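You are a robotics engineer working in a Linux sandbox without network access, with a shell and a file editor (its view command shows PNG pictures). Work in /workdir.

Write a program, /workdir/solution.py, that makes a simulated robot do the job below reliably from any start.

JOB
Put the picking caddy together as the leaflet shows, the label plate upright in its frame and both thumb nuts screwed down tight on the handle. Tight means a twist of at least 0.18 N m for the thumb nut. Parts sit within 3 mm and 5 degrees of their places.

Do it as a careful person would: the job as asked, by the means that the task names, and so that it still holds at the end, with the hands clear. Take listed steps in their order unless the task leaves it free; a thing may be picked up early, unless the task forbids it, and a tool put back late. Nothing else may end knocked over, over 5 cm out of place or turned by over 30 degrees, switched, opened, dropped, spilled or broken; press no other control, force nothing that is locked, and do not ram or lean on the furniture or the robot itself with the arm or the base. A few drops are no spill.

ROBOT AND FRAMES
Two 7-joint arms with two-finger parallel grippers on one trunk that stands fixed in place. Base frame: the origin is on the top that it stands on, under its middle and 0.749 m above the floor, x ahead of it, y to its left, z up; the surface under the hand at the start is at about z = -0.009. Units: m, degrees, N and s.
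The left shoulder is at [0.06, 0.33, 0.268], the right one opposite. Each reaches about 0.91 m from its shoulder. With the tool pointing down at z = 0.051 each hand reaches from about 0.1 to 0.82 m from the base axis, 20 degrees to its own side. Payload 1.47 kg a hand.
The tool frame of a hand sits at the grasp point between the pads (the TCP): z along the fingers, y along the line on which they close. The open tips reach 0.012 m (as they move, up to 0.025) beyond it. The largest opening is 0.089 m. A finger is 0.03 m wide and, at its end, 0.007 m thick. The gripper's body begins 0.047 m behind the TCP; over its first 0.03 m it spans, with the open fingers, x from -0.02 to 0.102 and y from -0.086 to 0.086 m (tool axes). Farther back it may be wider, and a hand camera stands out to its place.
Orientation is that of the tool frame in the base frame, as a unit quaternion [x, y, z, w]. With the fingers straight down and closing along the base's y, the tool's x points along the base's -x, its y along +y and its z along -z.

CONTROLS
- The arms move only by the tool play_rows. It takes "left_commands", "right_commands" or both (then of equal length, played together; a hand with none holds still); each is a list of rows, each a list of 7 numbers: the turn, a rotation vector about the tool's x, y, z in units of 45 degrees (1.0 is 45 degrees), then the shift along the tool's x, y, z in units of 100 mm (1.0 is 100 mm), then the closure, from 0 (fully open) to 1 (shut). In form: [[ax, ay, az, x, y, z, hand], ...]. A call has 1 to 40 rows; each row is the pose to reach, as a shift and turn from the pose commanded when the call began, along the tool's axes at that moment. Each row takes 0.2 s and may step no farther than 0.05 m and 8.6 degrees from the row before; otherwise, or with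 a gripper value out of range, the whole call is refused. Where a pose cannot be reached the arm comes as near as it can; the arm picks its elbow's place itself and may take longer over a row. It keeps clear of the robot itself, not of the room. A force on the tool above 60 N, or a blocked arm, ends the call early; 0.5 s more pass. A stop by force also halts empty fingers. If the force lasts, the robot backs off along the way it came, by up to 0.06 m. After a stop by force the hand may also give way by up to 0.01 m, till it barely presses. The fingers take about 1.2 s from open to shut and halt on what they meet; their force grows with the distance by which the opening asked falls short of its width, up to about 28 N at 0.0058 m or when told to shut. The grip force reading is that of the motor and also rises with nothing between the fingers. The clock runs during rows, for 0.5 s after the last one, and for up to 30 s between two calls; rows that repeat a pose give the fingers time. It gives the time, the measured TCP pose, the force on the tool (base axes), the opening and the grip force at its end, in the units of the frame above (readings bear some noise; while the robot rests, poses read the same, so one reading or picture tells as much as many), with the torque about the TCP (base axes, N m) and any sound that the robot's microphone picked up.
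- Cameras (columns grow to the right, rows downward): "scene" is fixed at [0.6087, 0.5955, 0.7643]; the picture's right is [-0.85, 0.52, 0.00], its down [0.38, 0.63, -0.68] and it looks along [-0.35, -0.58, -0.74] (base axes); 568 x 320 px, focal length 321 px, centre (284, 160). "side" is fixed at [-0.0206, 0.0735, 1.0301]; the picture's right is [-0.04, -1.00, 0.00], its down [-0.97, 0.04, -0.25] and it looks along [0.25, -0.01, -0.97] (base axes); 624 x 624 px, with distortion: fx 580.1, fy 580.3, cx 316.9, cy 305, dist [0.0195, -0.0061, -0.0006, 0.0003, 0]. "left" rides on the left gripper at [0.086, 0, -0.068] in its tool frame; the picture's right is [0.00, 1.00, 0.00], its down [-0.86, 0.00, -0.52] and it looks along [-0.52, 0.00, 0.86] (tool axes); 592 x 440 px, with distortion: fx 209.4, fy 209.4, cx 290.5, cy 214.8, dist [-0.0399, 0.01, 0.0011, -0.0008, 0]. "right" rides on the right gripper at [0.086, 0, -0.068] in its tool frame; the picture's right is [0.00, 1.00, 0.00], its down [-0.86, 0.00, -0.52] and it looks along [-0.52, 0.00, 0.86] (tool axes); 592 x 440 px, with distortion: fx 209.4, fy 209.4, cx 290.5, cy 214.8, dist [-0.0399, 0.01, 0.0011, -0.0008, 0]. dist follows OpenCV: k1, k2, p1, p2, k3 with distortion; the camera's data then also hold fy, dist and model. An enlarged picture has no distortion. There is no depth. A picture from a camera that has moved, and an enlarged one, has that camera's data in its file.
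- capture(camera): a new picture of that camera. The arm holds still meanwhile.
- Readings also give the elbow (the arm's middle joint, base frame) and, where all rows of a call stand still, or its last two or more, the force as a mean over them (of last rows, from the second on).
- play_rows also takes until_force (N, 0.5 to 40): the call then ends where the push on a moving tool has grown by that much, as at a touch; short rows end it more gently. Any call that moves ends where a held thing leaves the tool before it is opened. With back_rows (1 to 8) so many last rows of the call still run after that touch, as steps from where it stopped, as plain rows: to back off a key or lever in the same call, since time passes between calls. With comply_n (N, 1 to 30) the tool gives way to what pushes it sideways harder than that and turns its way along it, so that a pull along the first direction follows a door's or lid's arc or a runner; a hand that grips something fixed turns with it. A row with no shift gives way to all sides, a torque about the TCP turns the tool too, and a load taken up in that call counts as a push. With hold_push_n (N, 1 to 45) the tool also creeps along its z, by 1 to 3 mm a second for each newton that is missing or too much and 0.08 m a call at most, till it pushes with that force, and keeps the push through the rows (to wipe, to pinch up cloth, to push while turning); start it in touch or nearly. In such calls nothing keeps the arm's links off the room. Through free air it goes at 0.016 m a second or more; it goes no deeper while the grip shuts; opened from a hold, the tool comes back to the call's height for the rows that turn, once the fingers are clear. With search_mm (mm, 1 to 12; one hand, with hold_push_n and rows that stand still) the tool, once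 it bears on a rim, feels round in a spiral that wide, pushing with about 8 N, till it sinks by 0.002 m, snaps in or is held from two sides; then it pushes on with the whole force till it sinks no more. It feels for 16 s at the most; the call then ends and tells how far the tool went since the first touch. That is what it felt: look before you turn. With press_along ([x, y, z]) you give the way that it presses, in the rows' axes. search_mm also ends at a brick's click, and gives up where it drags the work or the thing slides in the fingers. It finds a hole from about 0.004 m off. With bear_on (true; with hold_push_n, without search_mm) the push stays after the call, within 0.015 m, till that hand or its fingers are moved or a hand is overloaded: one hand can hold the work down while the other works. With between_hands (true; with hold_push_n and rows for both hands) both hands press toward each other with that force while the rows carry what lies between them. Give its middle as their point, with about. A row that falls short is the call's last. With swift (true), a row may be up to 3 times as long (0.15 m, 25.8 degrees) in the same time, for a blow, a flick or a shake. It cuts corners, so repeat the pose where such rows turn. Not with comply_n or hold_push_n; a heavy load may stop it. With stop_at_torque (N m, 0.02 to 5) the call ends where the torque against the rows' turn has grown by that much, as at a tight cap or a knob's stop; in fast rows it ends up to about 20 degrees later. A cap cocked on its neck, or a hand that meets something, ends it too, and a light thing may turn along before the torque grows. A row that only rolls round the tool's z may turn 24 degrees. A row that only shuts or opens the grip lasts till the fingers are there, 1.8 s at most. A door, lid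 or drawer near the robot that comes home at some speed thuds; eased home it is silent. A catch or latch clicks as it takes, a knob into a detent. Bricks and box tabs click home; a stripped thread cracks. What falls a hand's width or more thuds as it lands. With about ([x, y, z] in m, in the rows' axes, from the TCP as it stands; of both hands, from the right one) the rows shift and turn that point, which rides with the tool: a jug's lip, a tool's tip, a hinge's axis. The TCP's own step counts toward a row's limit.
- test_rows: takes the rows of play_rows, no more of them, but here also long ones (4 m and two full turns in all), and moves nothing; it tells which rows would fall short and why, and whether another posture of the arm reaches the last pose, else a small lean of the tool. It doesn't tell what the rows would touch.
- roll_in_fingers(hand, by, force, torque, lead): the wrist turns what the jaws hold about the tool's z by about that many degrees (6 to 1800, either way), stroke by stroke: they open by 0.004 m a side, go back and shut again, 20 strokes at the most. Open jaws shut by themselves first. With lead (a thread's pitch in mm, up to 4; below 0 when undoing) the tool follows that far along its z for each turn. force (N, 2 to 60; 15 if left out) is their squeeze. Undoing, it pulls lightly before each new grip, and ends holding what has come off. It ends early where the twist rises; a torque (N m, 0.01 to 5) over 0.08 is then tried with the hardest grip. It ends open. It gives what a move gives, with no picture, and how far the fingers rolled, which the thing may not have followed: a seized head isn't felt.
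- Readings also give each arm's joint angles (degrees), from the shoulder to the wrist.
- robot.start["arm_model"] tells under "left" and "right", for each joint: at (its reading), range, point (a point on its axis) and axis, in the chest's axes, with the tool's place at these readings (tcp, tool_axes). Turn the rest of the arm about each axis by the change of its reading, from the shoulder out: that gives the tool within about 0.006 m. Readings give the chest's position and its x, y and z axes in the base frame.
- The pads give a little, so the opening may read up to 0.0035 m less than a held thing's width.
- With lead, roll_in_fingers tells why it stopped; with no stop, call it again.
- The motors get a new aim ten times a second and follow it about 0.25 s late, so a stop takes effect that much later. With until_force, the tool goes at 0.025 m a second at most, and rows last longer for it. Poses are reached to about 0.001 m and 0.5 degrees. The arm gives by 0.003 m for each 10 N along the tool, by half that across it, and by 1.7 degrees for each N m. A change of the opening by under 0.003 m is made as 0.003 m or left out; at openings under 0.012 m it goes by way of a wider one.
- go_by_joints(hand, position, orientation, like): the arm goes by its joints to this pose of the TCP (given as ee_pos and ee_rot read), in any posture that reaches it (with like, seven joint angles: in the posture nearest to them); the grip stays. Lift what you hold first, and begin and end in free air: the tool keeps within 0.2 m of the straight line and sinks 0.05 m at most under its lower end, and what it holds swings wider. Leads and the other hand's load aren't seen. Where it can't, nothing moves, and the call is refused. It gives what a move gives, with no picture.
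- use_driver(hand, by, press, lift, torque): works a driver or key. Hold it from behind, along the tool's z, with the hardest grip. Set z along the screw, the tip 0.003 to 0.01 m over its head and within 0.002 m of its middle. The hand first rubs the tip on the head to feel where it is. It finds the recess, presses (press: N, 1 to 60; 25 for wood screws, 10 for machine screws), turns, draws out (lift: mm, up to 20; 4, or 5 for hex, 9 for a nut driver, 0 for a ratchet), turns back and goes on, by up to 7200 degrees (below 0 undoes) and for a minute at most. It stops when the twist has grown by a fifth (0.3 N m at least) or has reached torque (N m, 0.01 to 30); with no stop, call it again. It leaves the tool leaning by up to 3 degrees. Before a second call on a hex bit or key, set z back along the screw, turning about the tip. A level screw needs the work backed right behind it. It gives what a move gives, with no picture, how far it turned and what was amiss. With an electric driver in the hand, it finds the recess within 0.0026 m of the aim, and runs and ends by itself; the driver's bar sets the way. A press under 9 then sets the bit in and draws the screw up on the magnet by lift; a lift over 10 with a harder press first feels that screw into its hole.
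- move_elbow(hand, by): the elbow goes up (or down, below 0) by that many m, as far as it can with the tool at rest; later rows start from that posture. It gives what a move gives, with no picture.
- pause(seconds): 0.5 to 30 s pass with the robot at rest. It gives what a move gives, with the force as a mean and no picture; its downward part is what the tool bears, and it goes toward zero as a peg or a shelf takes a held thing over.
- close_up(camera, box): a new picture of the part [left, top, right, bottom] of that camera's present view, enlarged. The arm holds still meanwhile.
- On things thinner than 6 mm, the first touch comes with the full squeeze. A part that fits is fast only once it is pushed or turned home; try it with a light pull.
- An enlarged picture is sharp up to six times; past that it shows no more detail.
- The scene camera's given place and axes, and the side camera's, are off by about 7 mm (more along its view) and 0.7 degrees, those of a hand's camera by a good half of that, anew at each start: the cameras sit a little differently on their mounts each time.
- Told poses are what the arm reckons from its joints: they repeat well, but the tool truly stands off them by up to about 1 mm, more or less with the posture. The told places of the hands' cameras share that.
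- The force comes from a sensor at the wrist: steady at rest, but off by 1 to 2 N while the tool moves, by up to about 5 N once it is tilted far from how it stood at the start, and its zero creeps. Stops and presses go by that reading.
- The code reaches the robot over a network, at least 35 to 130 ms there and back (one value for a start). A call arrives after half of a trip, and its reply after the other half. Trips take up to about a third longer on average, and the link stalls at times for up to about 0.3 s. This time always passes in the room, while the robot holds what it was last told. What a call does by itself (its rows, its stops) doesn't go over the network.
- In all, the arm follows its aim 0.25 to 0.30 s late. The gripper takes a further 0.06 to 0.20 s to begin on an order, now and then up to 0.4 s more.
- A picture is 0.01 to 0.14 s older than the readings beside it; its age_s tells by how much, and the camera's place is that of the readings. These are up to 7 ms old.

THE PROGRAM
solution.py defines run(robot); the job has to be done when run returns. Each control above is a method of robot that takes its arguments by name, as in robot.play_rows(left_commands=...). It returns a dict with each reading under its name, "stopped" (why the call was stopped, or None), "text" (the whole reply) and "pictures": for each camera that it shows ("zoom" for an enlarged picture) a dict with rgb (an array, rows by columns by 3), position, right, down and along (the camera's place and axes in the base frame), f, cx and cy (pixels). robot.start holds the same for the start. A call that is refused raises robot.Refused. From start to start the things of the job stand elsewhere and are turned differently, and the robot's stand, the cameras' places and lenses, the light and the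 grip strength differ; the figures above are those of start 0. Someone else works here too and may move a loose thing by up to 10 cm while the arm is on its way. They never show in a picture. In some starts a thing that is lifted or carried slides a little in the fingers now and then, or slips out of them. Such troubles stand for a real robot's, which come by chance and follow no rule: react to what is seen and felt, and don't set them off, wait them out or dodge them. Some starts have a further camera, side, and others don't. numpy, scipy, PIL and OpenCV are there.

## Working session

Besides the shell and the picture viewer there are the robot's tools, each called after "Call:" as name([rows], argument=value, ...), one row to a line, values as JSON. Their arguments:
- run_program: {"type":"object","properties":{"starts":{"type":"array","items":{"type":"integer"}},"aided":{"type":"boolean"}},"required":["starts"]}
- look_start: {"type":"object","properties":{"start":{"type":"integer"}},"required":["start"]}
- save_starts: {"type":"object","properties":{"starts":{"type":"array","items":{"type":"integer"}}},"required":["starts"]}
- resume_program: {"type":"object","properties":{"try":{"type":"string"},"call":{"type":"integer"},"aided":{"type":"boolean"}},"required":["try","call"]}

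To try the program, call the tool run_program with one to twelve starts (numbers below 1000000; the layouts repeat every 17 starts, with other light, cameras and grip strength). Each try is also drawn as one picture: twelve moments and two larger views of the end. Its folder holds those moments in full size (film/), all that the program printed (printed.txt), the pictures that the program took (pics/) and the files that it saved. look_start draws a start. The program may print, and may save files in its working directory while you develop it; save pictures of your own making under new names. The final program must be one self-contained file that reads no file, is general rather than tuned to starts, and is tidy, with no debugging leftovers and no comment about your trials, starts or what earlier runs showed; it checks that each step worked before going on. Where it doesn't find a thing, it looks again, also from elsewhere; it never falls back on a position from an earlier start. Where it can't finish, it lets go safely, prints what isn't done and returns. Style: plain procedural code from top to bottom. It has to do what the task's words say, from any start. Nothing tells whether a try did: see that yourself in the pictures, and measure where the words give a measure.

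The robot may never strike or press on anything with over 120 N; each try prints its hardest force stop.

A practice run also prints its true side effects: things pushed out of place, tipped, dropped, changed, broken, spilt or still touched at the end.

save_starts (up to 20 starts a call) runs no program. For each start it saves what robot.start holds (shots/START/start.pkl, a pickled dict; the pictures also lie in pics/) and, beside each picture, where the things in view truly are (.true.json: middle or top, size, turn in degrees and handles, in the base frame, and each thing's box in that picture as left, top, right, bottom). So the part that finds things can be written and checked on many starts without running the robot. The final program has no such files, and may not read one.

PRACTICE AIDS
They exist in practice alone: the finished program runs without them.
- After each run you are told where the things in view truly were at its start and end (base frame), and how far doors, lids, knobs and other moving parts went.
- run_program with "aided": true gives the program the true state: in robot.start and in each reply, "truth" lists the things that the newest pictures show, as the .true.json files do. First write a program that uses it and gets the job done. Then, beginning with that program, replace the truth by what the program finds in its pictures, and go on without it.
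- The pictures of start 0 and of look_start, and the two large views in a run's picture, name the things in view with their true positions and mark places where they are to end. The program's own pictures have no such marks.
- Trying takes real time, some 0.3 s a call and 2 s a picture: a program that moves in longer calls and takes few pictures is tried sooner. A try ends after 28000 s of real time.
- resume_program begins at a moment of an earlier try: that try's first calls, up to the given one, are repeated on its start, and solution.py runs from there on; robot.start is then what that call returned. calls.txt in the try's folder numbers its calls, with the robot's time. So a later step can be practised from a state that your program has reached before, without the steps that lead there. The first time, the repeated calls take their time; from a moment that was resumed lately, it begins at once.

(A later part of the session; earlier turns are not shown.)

```bash
cd /workdir && cat src/50_look.py; cat mock.py x2.py rec.py ed.py dev.py tb.py
```

```text
# ---------------------------------------------------------------- looking

def snapshot(job, hand, part=None):
    if part is None:
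        picture = job.robot.capture(camera=hand)["pictures"][hand]
    else:
        picture = job.robot.close_up(camera=hand, box=part)["pictures"]["zoom"]
    view = make_view(picture, tool(job, hand), job.reading[hand + "_width"], job.correction[hand]); view.call = note("view"); return view  # DEBUG
    return make_view(picture, tool(job, hand), job.reading[hand + "_width"], job.correction[hand])


def close_views(job, hand, points, width=200):
    """Enlarged pictures, each of so many pixels of the hand camera's view, that cover the points."""
    lens, pose, views = job.lens[hand], tool(job, hand), []
    points = placed(lens.tool @ inv(pose), points)
    pixels = project(lens, points[in_sight(lens, points)])
    size, full = np.array([width, width * 3 // 4]), np.array(lens.rgb.shape[1::-1])
    while len(pixels) > 3 and len(views) < 4:
        covered = pixels[max(np.all(np.abs(pixels[:, None] - np.vstack([pixels, pixels.mean(0)])) < 0.45 * size, -1).T, key=sum)]
        corner = np.clip((covered.min(0) + covered.max(0) - size) / 2, 0, full - size).astype(int)
        views.append(snapshot(job, hand, np.r_[corner, corner + size].tolist()))
        pixels = pixels[np.any((pixels < corner) | (pixels > corner + size), 1)]
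    return views


def camera_over(x, y, z, yaw, pitch):
    """The tool pose that brings a hand camera to a place."""
    return shift(x, y, z) @ turn(z=yaw) @ DOWN @ turn(y=pitch) @ shift(*-MOUNT[:3, 3])


def survey(job, hand, height):
    """Pictures of a hand's side of the table from high up, with the camera turned many ways."""
    take_turn(job, hand, WIDEST)
    views = []
    for x, y, yaw, pitch in [(0.25, 0.62, 200, 10), (0.33, 0.50, 110, 15), (0.38, 0.42, 50, 15),
                             (0.42, 0.36, 180, 20), (0.40, 0.28, 290, 20), (0.32, 0.16, 270, 25),
                             (0.27, 0.12, 200, 0), (0.30, 0.07, 120, 20), (0.33, 0.05, 20, 15)]:
        path = way_to(job, hand, camera_over(x, y * SIDE[hand], height, yaw * SIDE[hand], pitch))
        if path:
            follow(job, hand, path)
            views.append(snapshot(job, hand))
    return views


def find_things(job, views):
    """List the things of the job. Those that the views don't show are marked as lost."""
    job.things, middle = [], np.zeros(2)
    for kind, count, low, high in [("tub", 1, (0.12, -0.5), (0.5, 0.5)), ("leaflet", 1, (0.1, -0.5), (0.5, 0.5)),
                                   ("divider", 4, (-0.1, 0.13), (0.2, 0.48)), ("label", 1, (-0.18, 0.14), (0.1, 0.4)),
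                                   ("partition", 1, (-0.05, -0.42), (0.25, -0.15)),
                                   ("handle", 1, (-0.35, -0.58), (0.42, 0.3)), ("nut", 2, (-0.35, -0.58), (0.42, 0.3))]:
        poses = find(SHAPES[kind], views, middle + low, middle + high, job.table, obstacles(job), count)
        for k in range(count):
            pose = poses[k] if k < len(poses) else shift(*middle + np.add(low, high) / 2)
            job.things.append(SimpleNamespace(kind=kind, shape=SHAPES[kind], pose=pose, lost=k >= len(poses),
                                              hand=None, seated=False, tight=False, measured=True, tried=[], missed=[]))
            print("found", kind, pose[:3, 3].round(4), round(heading(pose), 1), "LOST" * (k >= len(poses)))  # DEBUG
        middle = job.things[0].pose[:2, 3]
    job.tub = job.things[0]
    if job.tub.pose[0, 0] < 0:
        job.tub.pose = job.tub.pose @ turn(z=180)


def take_stock(job):
    """Calibrate both hand cameras, and find the things, the table's height and the plates' stands."""
    views = []
    for hand in HANDS:
        own = survey(job, hand, 0.40)
        job.correction[hand] = calibrate(own)
        for view in own:
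            view.pose = view.pose @ job.correction[hand]
        job.lens[hand] = own[0]
        views += own
    find_things(job, views)
    if any(thing.lost for thing in job.things):
        find_things(job, views + survey(job, "right", 0.37) + survey(job, "left", 0.37))
    if job.tub.lost:
        raise Setback("the tub is not to be seen")
    found = [thing for thing in job.things if not thing.lost]
    job.table = np.median([thing.pose[2, 3] - thing.shape.foot for thing in found]) - 0.3 * MM
    job.fixtures += moved(shift(z=job.table), [box(-999, 999, -999, 999, -99, -2)])
    print("table", round(job.table, 4), np.round([(t.pose[2, 3] - t.shape.foot - job.table) * 1e3 for t in found], 1))  # DEBUG
    for thing in found:
        thing.pose[2, 3] = job.table + thing.shape.foot
        if thing.shape.foot:
            length, width = {"partition": (25, 20), "divider": (30, 24), "label": (19, 19)}[thing.kind]
            job.fixtures += moved(thing.pose, [box(-length, length, s * 3, s * width, -5, 15) for s in (-1, 1)])


def best_fit(job, thing, views, play, pivot=np.eye(4), tries=8):
    """Fit a thing from several starts within its play. Tells whether the views bear it out, and if so keeps its pose."""
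    boxes = obstacles(job, thing) + [part for hand in HANDS for part in hand_now(job, hand)[:-2] if hand == thing.hand]
    guesses = [np.zeros(6), *np.random.default_rng(0).uniform(-play, play, (tries - 1, 6))]
    pose, support = max((fit(thing.shape.edges, thing.pose, views, play, boxes, pivot=pivot, guess=guess)
                         for guess in guesses), key=lambda result: result[1])
    share = colour_share(thing.shape, pose, views, boxes) if views else 0
    print("  refit", thing.kind, "held" if thing.hand else "", len(views), ((inv(thing.pose @ pivot) @ pose @ pivot)[:3, 3] * 1e3).round(1), twist(inv(thing.pose @ pivot) @ pose @ pivot).round(1), round(support, 2), round(share, 2))  # DEBUG
    note("refit", thing.kind, thing.hand, [view.call for view in views], thing.pose, pose, job.tub.pose, boxes, play, pivot)  # DEBUG
    if support > 0.25 and support * share > 0.15:
        thing.pose = pose
    return thing.pose is pose


def look_at(job, hand, *things):
    return [view for thing in things for view in close_views(job, hand, placed(thing.pose, thing.shape.edges[:, :3]))]


def look_twice(job, hand, *things):
    """Close pictures from where a hand is and, for the depth, from a step to its side."""
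    views, here, body = look_at(job, hand, *things), job.aim[hand], hand_boxes(job.opening[hand])
    room = surroundings(job, hand)
    for y, z in product((0.05, -0.05, 0.025, -0.025), (-0.015, -0.04)):
        there = here @ shift(0, y, z)
        if gap_along([here, there], body, room, 3 * MM) > 2 * MM and in_reach(job, hand, [there]):
            follow(job, hand, [there], 0.02)
            views += look_at(job, hand, *things)
            follow(job, hand, [here], 0.02)
            break
    return views


def viewpoints(hand, eye, point):
    """Tool poses from which a hand's camera sees a point from a place, the easiest first."""
    options = []
    for yaw, pitch in product(range(0, 360, 30), (-20, 0, 20, 40)):
        pose = camera_over(*eye, yaw, pitch)
        x, y, z = placed(inv(pose @ MOUNT), point)
        options.append((strain(hand, pose) + (x / z / 0.5) ** 2 + ((y / z + 0.3) / 0.3) ** 2 + abs(pitch) / 40, pose))
    return [pose for cost, pose in sorted(options, key=lambda option: option[0])[:4] if cost < 10]


def look_round(job, point, spread, height):
    """Pictures of what lies round a point, from above and from several sides."""
    points = point + spread * np.array(list(product((-1, 0, 1), (-1, 0, 1), [0])))
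    eyes = [point + height * np.r_[0.35 * turn(z=angle)[:2, 0], 1] for angle in (45, 135, 225, 315)]
    views = []
    for hand in sorted(HANDS, key=lambda hand: abs(np.hypot(*point[:2] - SHOULDER[hand]) - 0.4) + 0.05 * (hand in job.parked)):
        missed = []
        for eye in eyes:
            take_turn(job, hand, WIDEST)
            path = next(filter(None, (way_to(job, hand, pose) for pose in viewpoints(hand, eye, point))), None)
            if path:
                follow(job, hand, path)
                views += close_views(job, hand, points, int(np.clip(750 * spread / height, 150, 400)))
            else:
                missed.append(eye)
        eyes = missed
    return views


def search(job, thing):
    """Find a thing that has fallen or was moved: first near its last place, then farther round."""
    shape, boxes, found = thing.shape, obstacles(job, thing), []
    centre = middle(shape)
    taken = [other.pose for other in job.things if other.kind == thing.kind and not other.lost]
    last = np.r_[(thing.pose @ centre)[:2, 3], job.table]
    tiles = [np.array([x, y, job.table]) for x, y in product((0.1, 0.36, 0.62), np.arange(-0.75, 0.8, 0.25))]
    for point in [last] + sorted(tiles, key=lambda tile: np.linalg.norm(tile - last))[:12]:
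        views = look_round(job, point, 0.17, 0.32)
        likely = ranked(shape, find_fallen(shape, views, point, 0.18, boxes, taken), views, boxes, taken) if views else []
        note("search", thing.kind, [view.call for view in views], point, job.table, boxes, job.tub.pose, taken, likely)  # DEBUG
        print("  search", point.round(2), len(views), [round(m, 2) for m, _ in likely[:3]])  # DEBUG
        for pose in [pose for merit, pose in likely[:1] if merit > 0.33]:
            views = look_round(job, (pose @ centre)[:3, 3], 0.8 * shape.edges[:, 0].max(), 0.26) or views
            flips = [pose @ centre @ turn(y=angle) @ inv(centre) for angle in (0, 90, 180, 270)]
            flips = ranked(shape, flips, views, boxes, taken)
            found += sorted(flips, key=lambda flip: -flip[0] * (1 + chamfer_support(shape, flip[1], views, boxes)))[:1]
            note("verify", thing.kind, [view.call for view in views], boxes, flips)  # DEBUG
            print("  verify", (pose @ centre)[:3, 3].round(3), len(views), [round(m, 2) for m, _ in flips[:2]])  # DEBUG
        if any(merit > 0.45 for merit, _ in found):
            break
    merit, pose = max(found, key=lambda entry: entry[0], default=(0, None))
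    if merit > 0.3:
        thing.pose, thing.lost, thing.measured = pose, False, True
        print("  located", "(%.2f,%.2f,%.2f)t%.0f/%.2f" % (*(pose @ centre)[:3, 3], np.degrees(np.arccos(pose[2, 2])), merit))  # DEBUG
"""kinematic smoke test: python3 mock.py start [kind-to-drop]"""
from dev import *
import prog as P
S=int(sys.argv[1]); DROP=sys.argv[2:] 
T=truth(S); start=pickle.load(open('shots/%d/start.pkl'%(S%17),'rb'))
for k,n in (('divider',4),('nut',2),('handle',1),('label',1),('partition',1),('leaflet',1)): assert len(T.get(k,[]))==n,('truth lacks',k)
if T['tub'][0][0,0]<0: T['tub'][0]=T['tub'][0]@turn(z=180)
W=[SimpleNamespace(kind=k,pose=p,hands={}) for k in T for p in T[k]]; table=T['handle'][0][2,3]; rng=np.random.default_rng(S)
class R:
    class Refused(Exception): pass
    def __init__(s):
        s.start=start; j=SimpleNamespace(reading=start); s.p={h:tool(j,h) for h in HANDS}; s.w=dict.fromkeys(HANDS,WIDEST); s.n=0; s.pics=0; s.rows=0
    def read(s,stop=None):
        s.n+=1; r=dict(start,stopped=stop,text='',pictures={})
        for h in HANDS: r[h+'_ee_pos']=s.p[h][:3,3].tolist(); r[h+'_ee_rot']=Rotation.from_matrix(s.p[h][:3,:3]).as_quat().tolist(); r[h+'_width']=s.w[h]
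        return r
    def play_rows(s,**k):
        h='left' if 'left_commands' in k else 'right'; rows=k[h+'_commands']; p0=s.p[h]; assert 0<len(rows)<=40; s.rows+=len(rows)
        for r in rows:
            p=p0@shift(*np.array(r[3:6])/10)@turn(*np.array(r[:3])*45); d,a=apart(p,s.p[h]); assert d<.05 and a<8.6 and 0<=r[6]<=1; s.p[h]=p
            if r[6]==1 and not any(h in w.hands for w in W):
                s.w[h]=0
                for w in W:
                    for q in ([w.pose@turn(z=y) for y in range(0,360,SHAPES[w.kind].period)] if w.kind not in('tub','leaflet') and apart(w.pose,p)[0]<.15 else []):
                        for g in grasps(SHAPES[w.kind]):
                            d,a=apart(q@g.pose,p)
                            if d<.002 and a<2: w.hands[h]=inv(p)@w.pose; s.w[h]=g.width; w.t=0
            elif r[6]<1:
                s.w[h]=(1-r[6])*WIDEST
                for w in W: w.hands.pop(h,None)
            for w in W:
                if h in w.hands:
                    w.pose=p@w.hands[h]; w.t+=1
                    if w.kind in DROP and w.t==10:
                        DROP.remove(w.kind); w.hands={}; s.w[h]=0
                        w.pose=shift(*placed(T['tub'][0],[rng.uniform(-.05,.15),rng.choice([-.42,-.2]),0])[:2],table)@turn(z=rng.uniform(0,360))@{'nut':shift(z=.016)@turn(x=180),'handle':shift(z=.013)@turn(x=95),'partition':shift(z=.007)@turn(x=90)}.get(w.kind,shift(z=.0015)@turn(x=90))
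                        return s.read('the held thing left the tool')
                    for z in [table]+[(T['tub'][0]@seat)[2,3] for kk,seat in SEATS if kk==w.kind and apart(w.pose,T['tub'][0]@seat)[0]<.02]:
                        if 'until_force' in k and p[2,3]<p0[2,3] and placed(w.pose,SHAPES[w.kind].edges[:,:3])[:,2].min()<z: return s.read('as much as was asked')
        if 'hold_push_n' in k and 'search_mm' not in k:
            w=min(W,key=lambda w:apart(w.pose@middle(SHAPES[w.kind]),p0@shift(z=.024))[0]); w.pose=shift(*(p-p0)[:3,3])@w.pose
        return s.read()
    def test_rows(s,**k):
        h='left' if 'left_commands' in k else 'right'; s.n+=1; assert len(k[h+'_commands'])<=40
        ok=all(0.17<to_polar(h,s.p[h]@shift(*np.array(r[3:6])/10)@turn(*np.array(r[:3])*45)@shift(z=-.25))[0]<0.7 for r in k[h+'_commands'])
        return dict(text='every row is in reach' if ok else 'no')
    def move_elbow(s,**k): return s.read()
    def roll_in_fingers(s,hand,**k):
        s.w[hand]=.04
        for w in W: w.hands={}
        return s.read('the twist at the wrist rose to the torque asked for')
    def capture(s,camera,box=None):
        s.pics+=1; c=s.p[camera]@MOUNT; p=dict(start['pictures'][camera],position=c[:3,3],right=c[:3,0],down=c[:3,1],along=c[:3,2])
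        if box: assert 0<=box[0]<box[2]<=592 and 0<=box[1]<box[3]<=440
        return dict(pictures={camera:p,'zoom':p})
    close_up=capture
P.calibrate=lambda v: np.eye(4)
P.find=lambda shape,views,low,high,table,boxes,count: [w.pose.copy() for w in W if SHAPES[w.kind] is shape][:count]
def nearest(thing):
    return min((w.pose@turn(z=y) for w in W if w.kind==thing.kind for y in range(0,360,thing.shape.period)),key=lambda p:np.dot(apart(p,thing.pose),[1,1e-4]))
_bf=P.best_fit
def bf(job,thing,views,*a,**k):
    if rng.random()<.1: q=thing.pose; _bf(job,thing,views,*a,**k); thing.pose=q
    if not views: print('NO VIEWS',thing.kind)
    p=nearest(thing)
    if apart(p,thing.pose)[0]<.01: thing.pose=p; return True
P.best_fit=bf
if hasattr(P,'find_fallen'): P.find_fallen=lambda shape,views,point,spread,boxes,taken: [w.pose for w in W if SHAPES[w.kind] is shape and all(apart(w.pose,t)[0]>.01 for t in taken)]; P.ranked=lambda shape,poses,*a: [(.6,p) for p in poses]
P.chamfer_support=lambda *a: 0
t0=time.time(); r=R(); P.run(r); print('calls',r.n,'pics',r.pics,'rows',r.rows,'cpu',round(time.time()-t0))


# dev only: let go of each thing once on its way, to practise finding and picking up
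def run(robot):
    global play
    job = begin(robot); plain = play
    rng = np.random.default_rng(int(abs(robot.start["left_ee_pos"][0]) * 1e5) + SEED); state = SimpleNamespace(thing=None, rows=None)
    def play(job, hand, poses, **options):
        t = job.held
        if t is state.thing and t is not None and t.hand == hand and len(poses) > 6:
            k = int(rng.integers(2, 5)) if rng.random() < EARLY else int(rng.integers(5, len(poses)))
            state.thing = None; rows = (poses + poses[-1:] * 3)[:min(k + 2, 38)]; cmd = as_rows(job, hand, rows)
            for r in cmd[hand + "_commands"][-3:]: r[6] = 1 - (t.grasp.width + 0.012) / WIDEST
            job.reading = job.robot.play_rows(**cmd); job.aim[hand] = tool(job, hand); print("   DROP", k, len(poses))
            plain(job, hand, [job.aim[hand]] * 4); poses = poses[k + 1:]
        return plain(job, hand, poses, **options)
    done = 0
    for kind, seat in SEATS:
        thing = min((thing for thing in job.things if thing.kind == kind and not thing.seated), key=lambda thing: thing.pose[1, 3])
        state.thing = thing if rng.random() < CHANCE[kind] else None
        if install(job, thing, seat): done += 1
        else:
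            print("FAILED", kind); thing.seated = True
            if thing.hand or kind in ("partition", "handle"): break
    print("END", done)
SEED = 0; EARLY = 0.7; CHANCE = dict(partition=0.5, divider=0.6, label=1, handle=0.5, nut=0.8)


NOTES = []
def note(*a): pass
_run = run
def run(robot):
    import pickle, sys, traceback
    log = []
    def strip(r):
        r = dict(r); r['pictures'] = {k: {a: b for a, b in v.items() if a != 'rgb'} for k, v in r['pictures'].items()}; return r
    class Rec:
        start = robot.start; Refused = robot.Refused
        def __getattr__(self, name):
            def call(**k):
                try: r = getattr(robot, name)(**k)
                except robot.Refused as e:
                    log.append((name, k, str(e))); raise
                log.append((name, k, strip(r))); return r
            return call
    class Out:
        f = open('log.txt', 'w'); new = True
        def write(self, s):
            if self.new: self.f.write('[%d] ' % len(log))
            self.f.write(s); self.new = s.endswith('\n')
        def flush(self): self.f.flush()
    global note
    def note(*a): NOTES.append((len(log),) + a); return len(log)
    old, sys.stdout = sys.stdout, Out()
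    try: _run(Rec())
    except Exception: print(traceback.format_exc()[-900:].rstrip() + ' CRASH')
    finally:
        sys.stdout.flush(); sys.stdout = old
        pickle.dump(NOTES, open('notes.pkl', 'wb'))
        pickle.dump((strip(robot.start), log), open('rec.pkl', 'wb'))
        print(''.join(open('log.txt').readlines()[-1:])[:100])
def sub(p,old,new,count=1):
    p='/workdir/src/'+p if '/' not in p else p
    s=open(p).read(); assert s.count(old)>=1,('missing',p,old[:60]); assert count!=1 or s.count(old)==1,('many',p,old[:60]); open(p,'w').write(s.replace(old,new))
def fn(p,name,new):
    import re
    p='/workdir/src/'+p; s=open(p).read(); a=s.index('def %s('%name); m=re.search(r'\n\n\n(?=\S)',s[a:]); b=a+m.start() if m else len(s.rstrip('\n'))
    if new.strip(): open(p,'w').write(s[:a]+new.strip('\n')+s[b:])
    else: open(p,'w').write(s[:a-3]+s[b:])
import sys,pickle,glob,os,time,importlib
import numpy as np, cv2
from PIL import Image
os.system('sh /workdir/build.sh')
import prog; from prog import *
from orth import sheet
np.set_printoptions(suppress=True,linewidth=200,precision=4)
def load(d):
    start,log=pickle.load(open(d+'/rec.pkl','rb'))
    files=sorted((f for f in glob.glob(d+'/pics/*.png') if not os.path.basename(f).startswith('000_')),key=lambda f:int(os.path.basename(f).split('_')[0])); k=0
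    for name,a,r in log:
        if isinstance(r,dict):
            for c,p in r['pictures'].items(): p['file']=files[k]; k+=1
    for c,p in start['pictures'].items():
        p['file']=d+'/pics/000_%s.png'%c
        if os.path.exists(p['file']): p['rgb']=np.array(Image.open(p['file']).convert('RGB'))
    return start,log
def pic(p):
    p=dict(p); p['rgb']=np.array(Image.open(p['file']).convert('RGB')); return p
def raw_views(d,corr=None,calls=None):
    start,log=load(d); job=SimpleNamespace(reading=start); out=[]
    for n,(name,a,r) in enumerate(log):
        if not isinstance(r,dict): continue
        if 'left_ee_pos' in r: job.reading=r
        for c,p in r['pictures'].items():
            h=a['camera']
            if calls is not None and n+1 not in calls: continue
            v=make_view(pic(p),tool(job,h),job.reading[h+'_width'],np.eye(4) if corr is None else corr[h]); v.hand=h; v.call=n+1; v.truth=r.get('truth'); out.append(v)
    return out
def draw(v,items,scale=1,boxes=(),gain=1.3):
    im=cv2.resize((255*(v.rgb/255)**(1/gain)).astype(np.uint8),None,fx=scale,fy=scale,interpolation=cv2.INTER_CUBIC)
    for k,(e,T) in enumerate(items):
        if isinstance(e,str): e=SHAPES[e].edges
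        for p in outline(v,e,T,boxes)[2]: cv2.circle(im,tuple(np.round(((p+.5)*scale-.5)*16).astype(int).tolist()),20,[(255,0,255),(0,255,255),(255,0,0)][k%3],-1,cv2.LINE_AA,4)
    cv2.putText(im,str(getattr(v,'call','')),(4,14),0,0.5,(255,255,255),1)
    return im
NAMES={'caddy tub':'tub','long partition':'partition','short divider':'divider','label plate':'label','carry handle':'handle','thumb nut':'nut','leaflet':'leaflet'}
def truth(s):
    import json; out={}
    for f in glob.glob('/workdir/shots/%d/pics/*.true.json'%(s%17)):
        for t in json.load(open(f))['things']:
            n=NAMES[t['name']]; T=shift(*t['centre'][:2],t['foot_top_z'][0])@turn(z=t['yaw'])
            if n=='tub': T=T@turn(z=90)@shift(0.0035)
            out[n,tuple(t['centre'])]=T
    res={}
    for (n,_),T in out.items(): res.setdefault(n,[]).append(T)
    if 'tub' not in res: res['tub']=[res['partition'][0]@turn(z=90)@shift(-0.1,0.275,-0.005)]
    return res
def corr_of(d):
    import re
    L=[l for l in open(d+'/log.txt') if 'marks' in l]; c={}
    for h,l in zip(HANDS,L):
        a,b=[np.array(x.split(),float) for x in re.findall(r'\[([-\d\. ]+)\]',l)[1:]]; c[h]=nudged(np.eye(4),np.r_[a*1e-3,np.radians(b)])
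    return c
def refits(d,kinds):
    N=[n for n in pickle.load(open(d+'/notes.pkl','rb')) if n[1]=='refit']; 
    V={v.call:v for v in raw_views(d,corr_of(d),{c for n in N if n[2] in kinds for c in range(n[0]-n[4]+1,n[0]+1)})}
    out=[]
    for k,n in enumerate(N):
        if n[2] in kinds: out.append(SimpleNamespace(call=n[0],kind=n[2],hand=n[3],views=[V[c] for c in range(n[0]-n[4]+1,n[0]+1) if c in V],before=n[5],pose=n[6],tub=n[7],boxes=n[8],prev=N[k-1][2],d=d))
    return out
def fits(d,kinds,lo=0,hi=1e9):
    N=[n for n in pickle.load(open(d+'/notes.pkl','rb')) if n[1]=='refit' and n[2] in kinds and lo<=n[0]<=hi]
    V={v.call:v for v in raw_views(d,corr_of(d),{c for n in N for c in range(n[0]-n[4]+1,n[0]+1)})}
    return [SimpleNamespace(call=n[0],kind=n[2],held=n[3],views=[V[c] for c in range(n[0]-n[4]+1,n[0]+1) if c in V],before=n[5],pose=n[6],tub=n[7],boxes=n[8],play=n[9],pivot=n[10],d=d) for n in N]
def grid(ims,cols,name='pics/m.png'):
    h=max(i.shape[0] for i in ims); w=max(i.shape[1] for i in ims); ims=[np.pad(i,((0,h-i.shape[0]),(0,w-i.shape[1]),(0,0))) for i in ims]
    ims+=[0*ims[0]]*(-len(ims)%cols); Image.fromarray(np.vstack([np.hstack(ims[k:k+cols]) for k in range(0,len(ims),cols)])).save(name)
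def fits(d,kinds,lo=0,hi=1e9):
    N=[n for n in pickle.load(open(d+'/notes.pkl','rb')) if n[1]=='refit' and n[2] in kinds and lo<=n[0]<=hi]
    C=lambda n: range(n[0]-n[4]+1,n[0]+1) if isinstance(n[4],int) else n[4]
    V={v.call:v for v in raw_views(d,corr_of(d),{c for n in N for c in C(n)})}
    return [SimpleNamespace(call=n[0],kind=n[2],held=n[3],views=[V[c] for c in C(n) if c in V],before=n[5],pose=n[6],tub=n[7],boxes=n[8],play=n[9],pivot=n[10],d=d) for n in N]
def job_from_truth(s,seated=('partition','divider','label','handle')):
    T=truth(s); start=pickle.load(open('/workdir/shots/%d/start.pkl'%(s%17),'rb'))
    if T['tub'][0][0,0]<0: T['tub'][0]=T['tub'][0]@turn(z=180)
    job=SimpleNamespace(reading=start,parked=set(),fixtures=list(STAND),table=T['handle'][0][2,3],held=None,things=[SimpleNamespace(kind=k,shape=SHAPES[k],pose=p,lost=False,hand=None,seated=False,measured=True,tried=[],missed=[]) for k in T for p in T[k]])
    job.tub=[t for t in job.things if t.kind=='tub'][0]; job.fixtures+=moved(shift(z=job.table),[box(-999,999,-999,999,-99,-2)])
    for t in job.things:
        if t.shape.foot:
            length, width = (30, 25) if t.kind == "divider" else (25, 19)
            job.fixtures += moved(t.pose, [box(-length, length, s * 3, s * width, -5, 15) for s in (-1, 1)])
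    for k,seat in SEATS:
        if k in seated:
            t=[t for t in job.things if t.kind==k and not t.seated]
            if t: t[0].pose=job.tub.pose@seat; t[0].seated=True
    return job
import sys,re,glob
# compact story of each run: python3 tb.py RUN
for d in sorted(glob.glob('runs/%s*'%sys.argv[1]),key=lambda d:int(d.split('start')[1])):
    rows=['']; kind=None; ok=0
    for l in open(d+'/log.txt'):
        p=l.split(); t=''
        if len(p)<2: continue
        n=p[0].strip('[]')
        if p[1]=='plan':
            if not rows[-1]: rows[-1]='%s:'%p[2][:4]
            t=' %s@%s%s'%(n,p[3][0].upper(),re.sub(r'\.\d','',p[4]))+('p' if len(p)>5 and re.search(r'\] \d+ 0\.0[5-7]',l) else '')
        elif p[1]=='search': t='s'
        elif p[1]=='verify': t='v'
        elif p[1]=='feel': t='f'
        elif p[1]=='DROP': t=' DROP'
        elif p[1]=='nudge': t=' %s@NUDGE'%n
        elif p[1]=='located': t='='+''.join(p[2:])
        elif 'left the tool' in l and p[1]=='play': t=' SLIP'
        elif p[1]=='SETBACK': t='' if 'slipped' in l else ' <%s>'%re.sub(r'stopped in row \d+ \(\w+ hand\): ','',' '.join(p[3:]))[:34]
        elif p[1]=='refit' and (float(p[-2])<=.27 or float(p[-1])<=.4): t=' %s?%s/%s'%('H' if 'held' in l else p[2][:3],p[-2],p[-1])
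        elif p[1] in('DONE','FAILED'): rows[-1]+=' '+p[1]; rows.append(''); ok+=p[1]=='DONE'
        elif 'CRASH' in l or 'LOST' in l: t=' '+l.strip()[-120:]
        rows[-1]+=t
    print('==',d[5:],'done',ok,'calls',n)
    for r in rows:
        if r and not re.fullmatch(r'\w+:( \d+@\w(seat|table)\d+f?){1,3} DONE',r): print('  '+re.sub(r'((?:sv|s){5,})',lambda m:'s*%d'%m.group(1).count('s'),r)[:int(sys.argv[2]) if len(sys.argv)>2 else 330])
```

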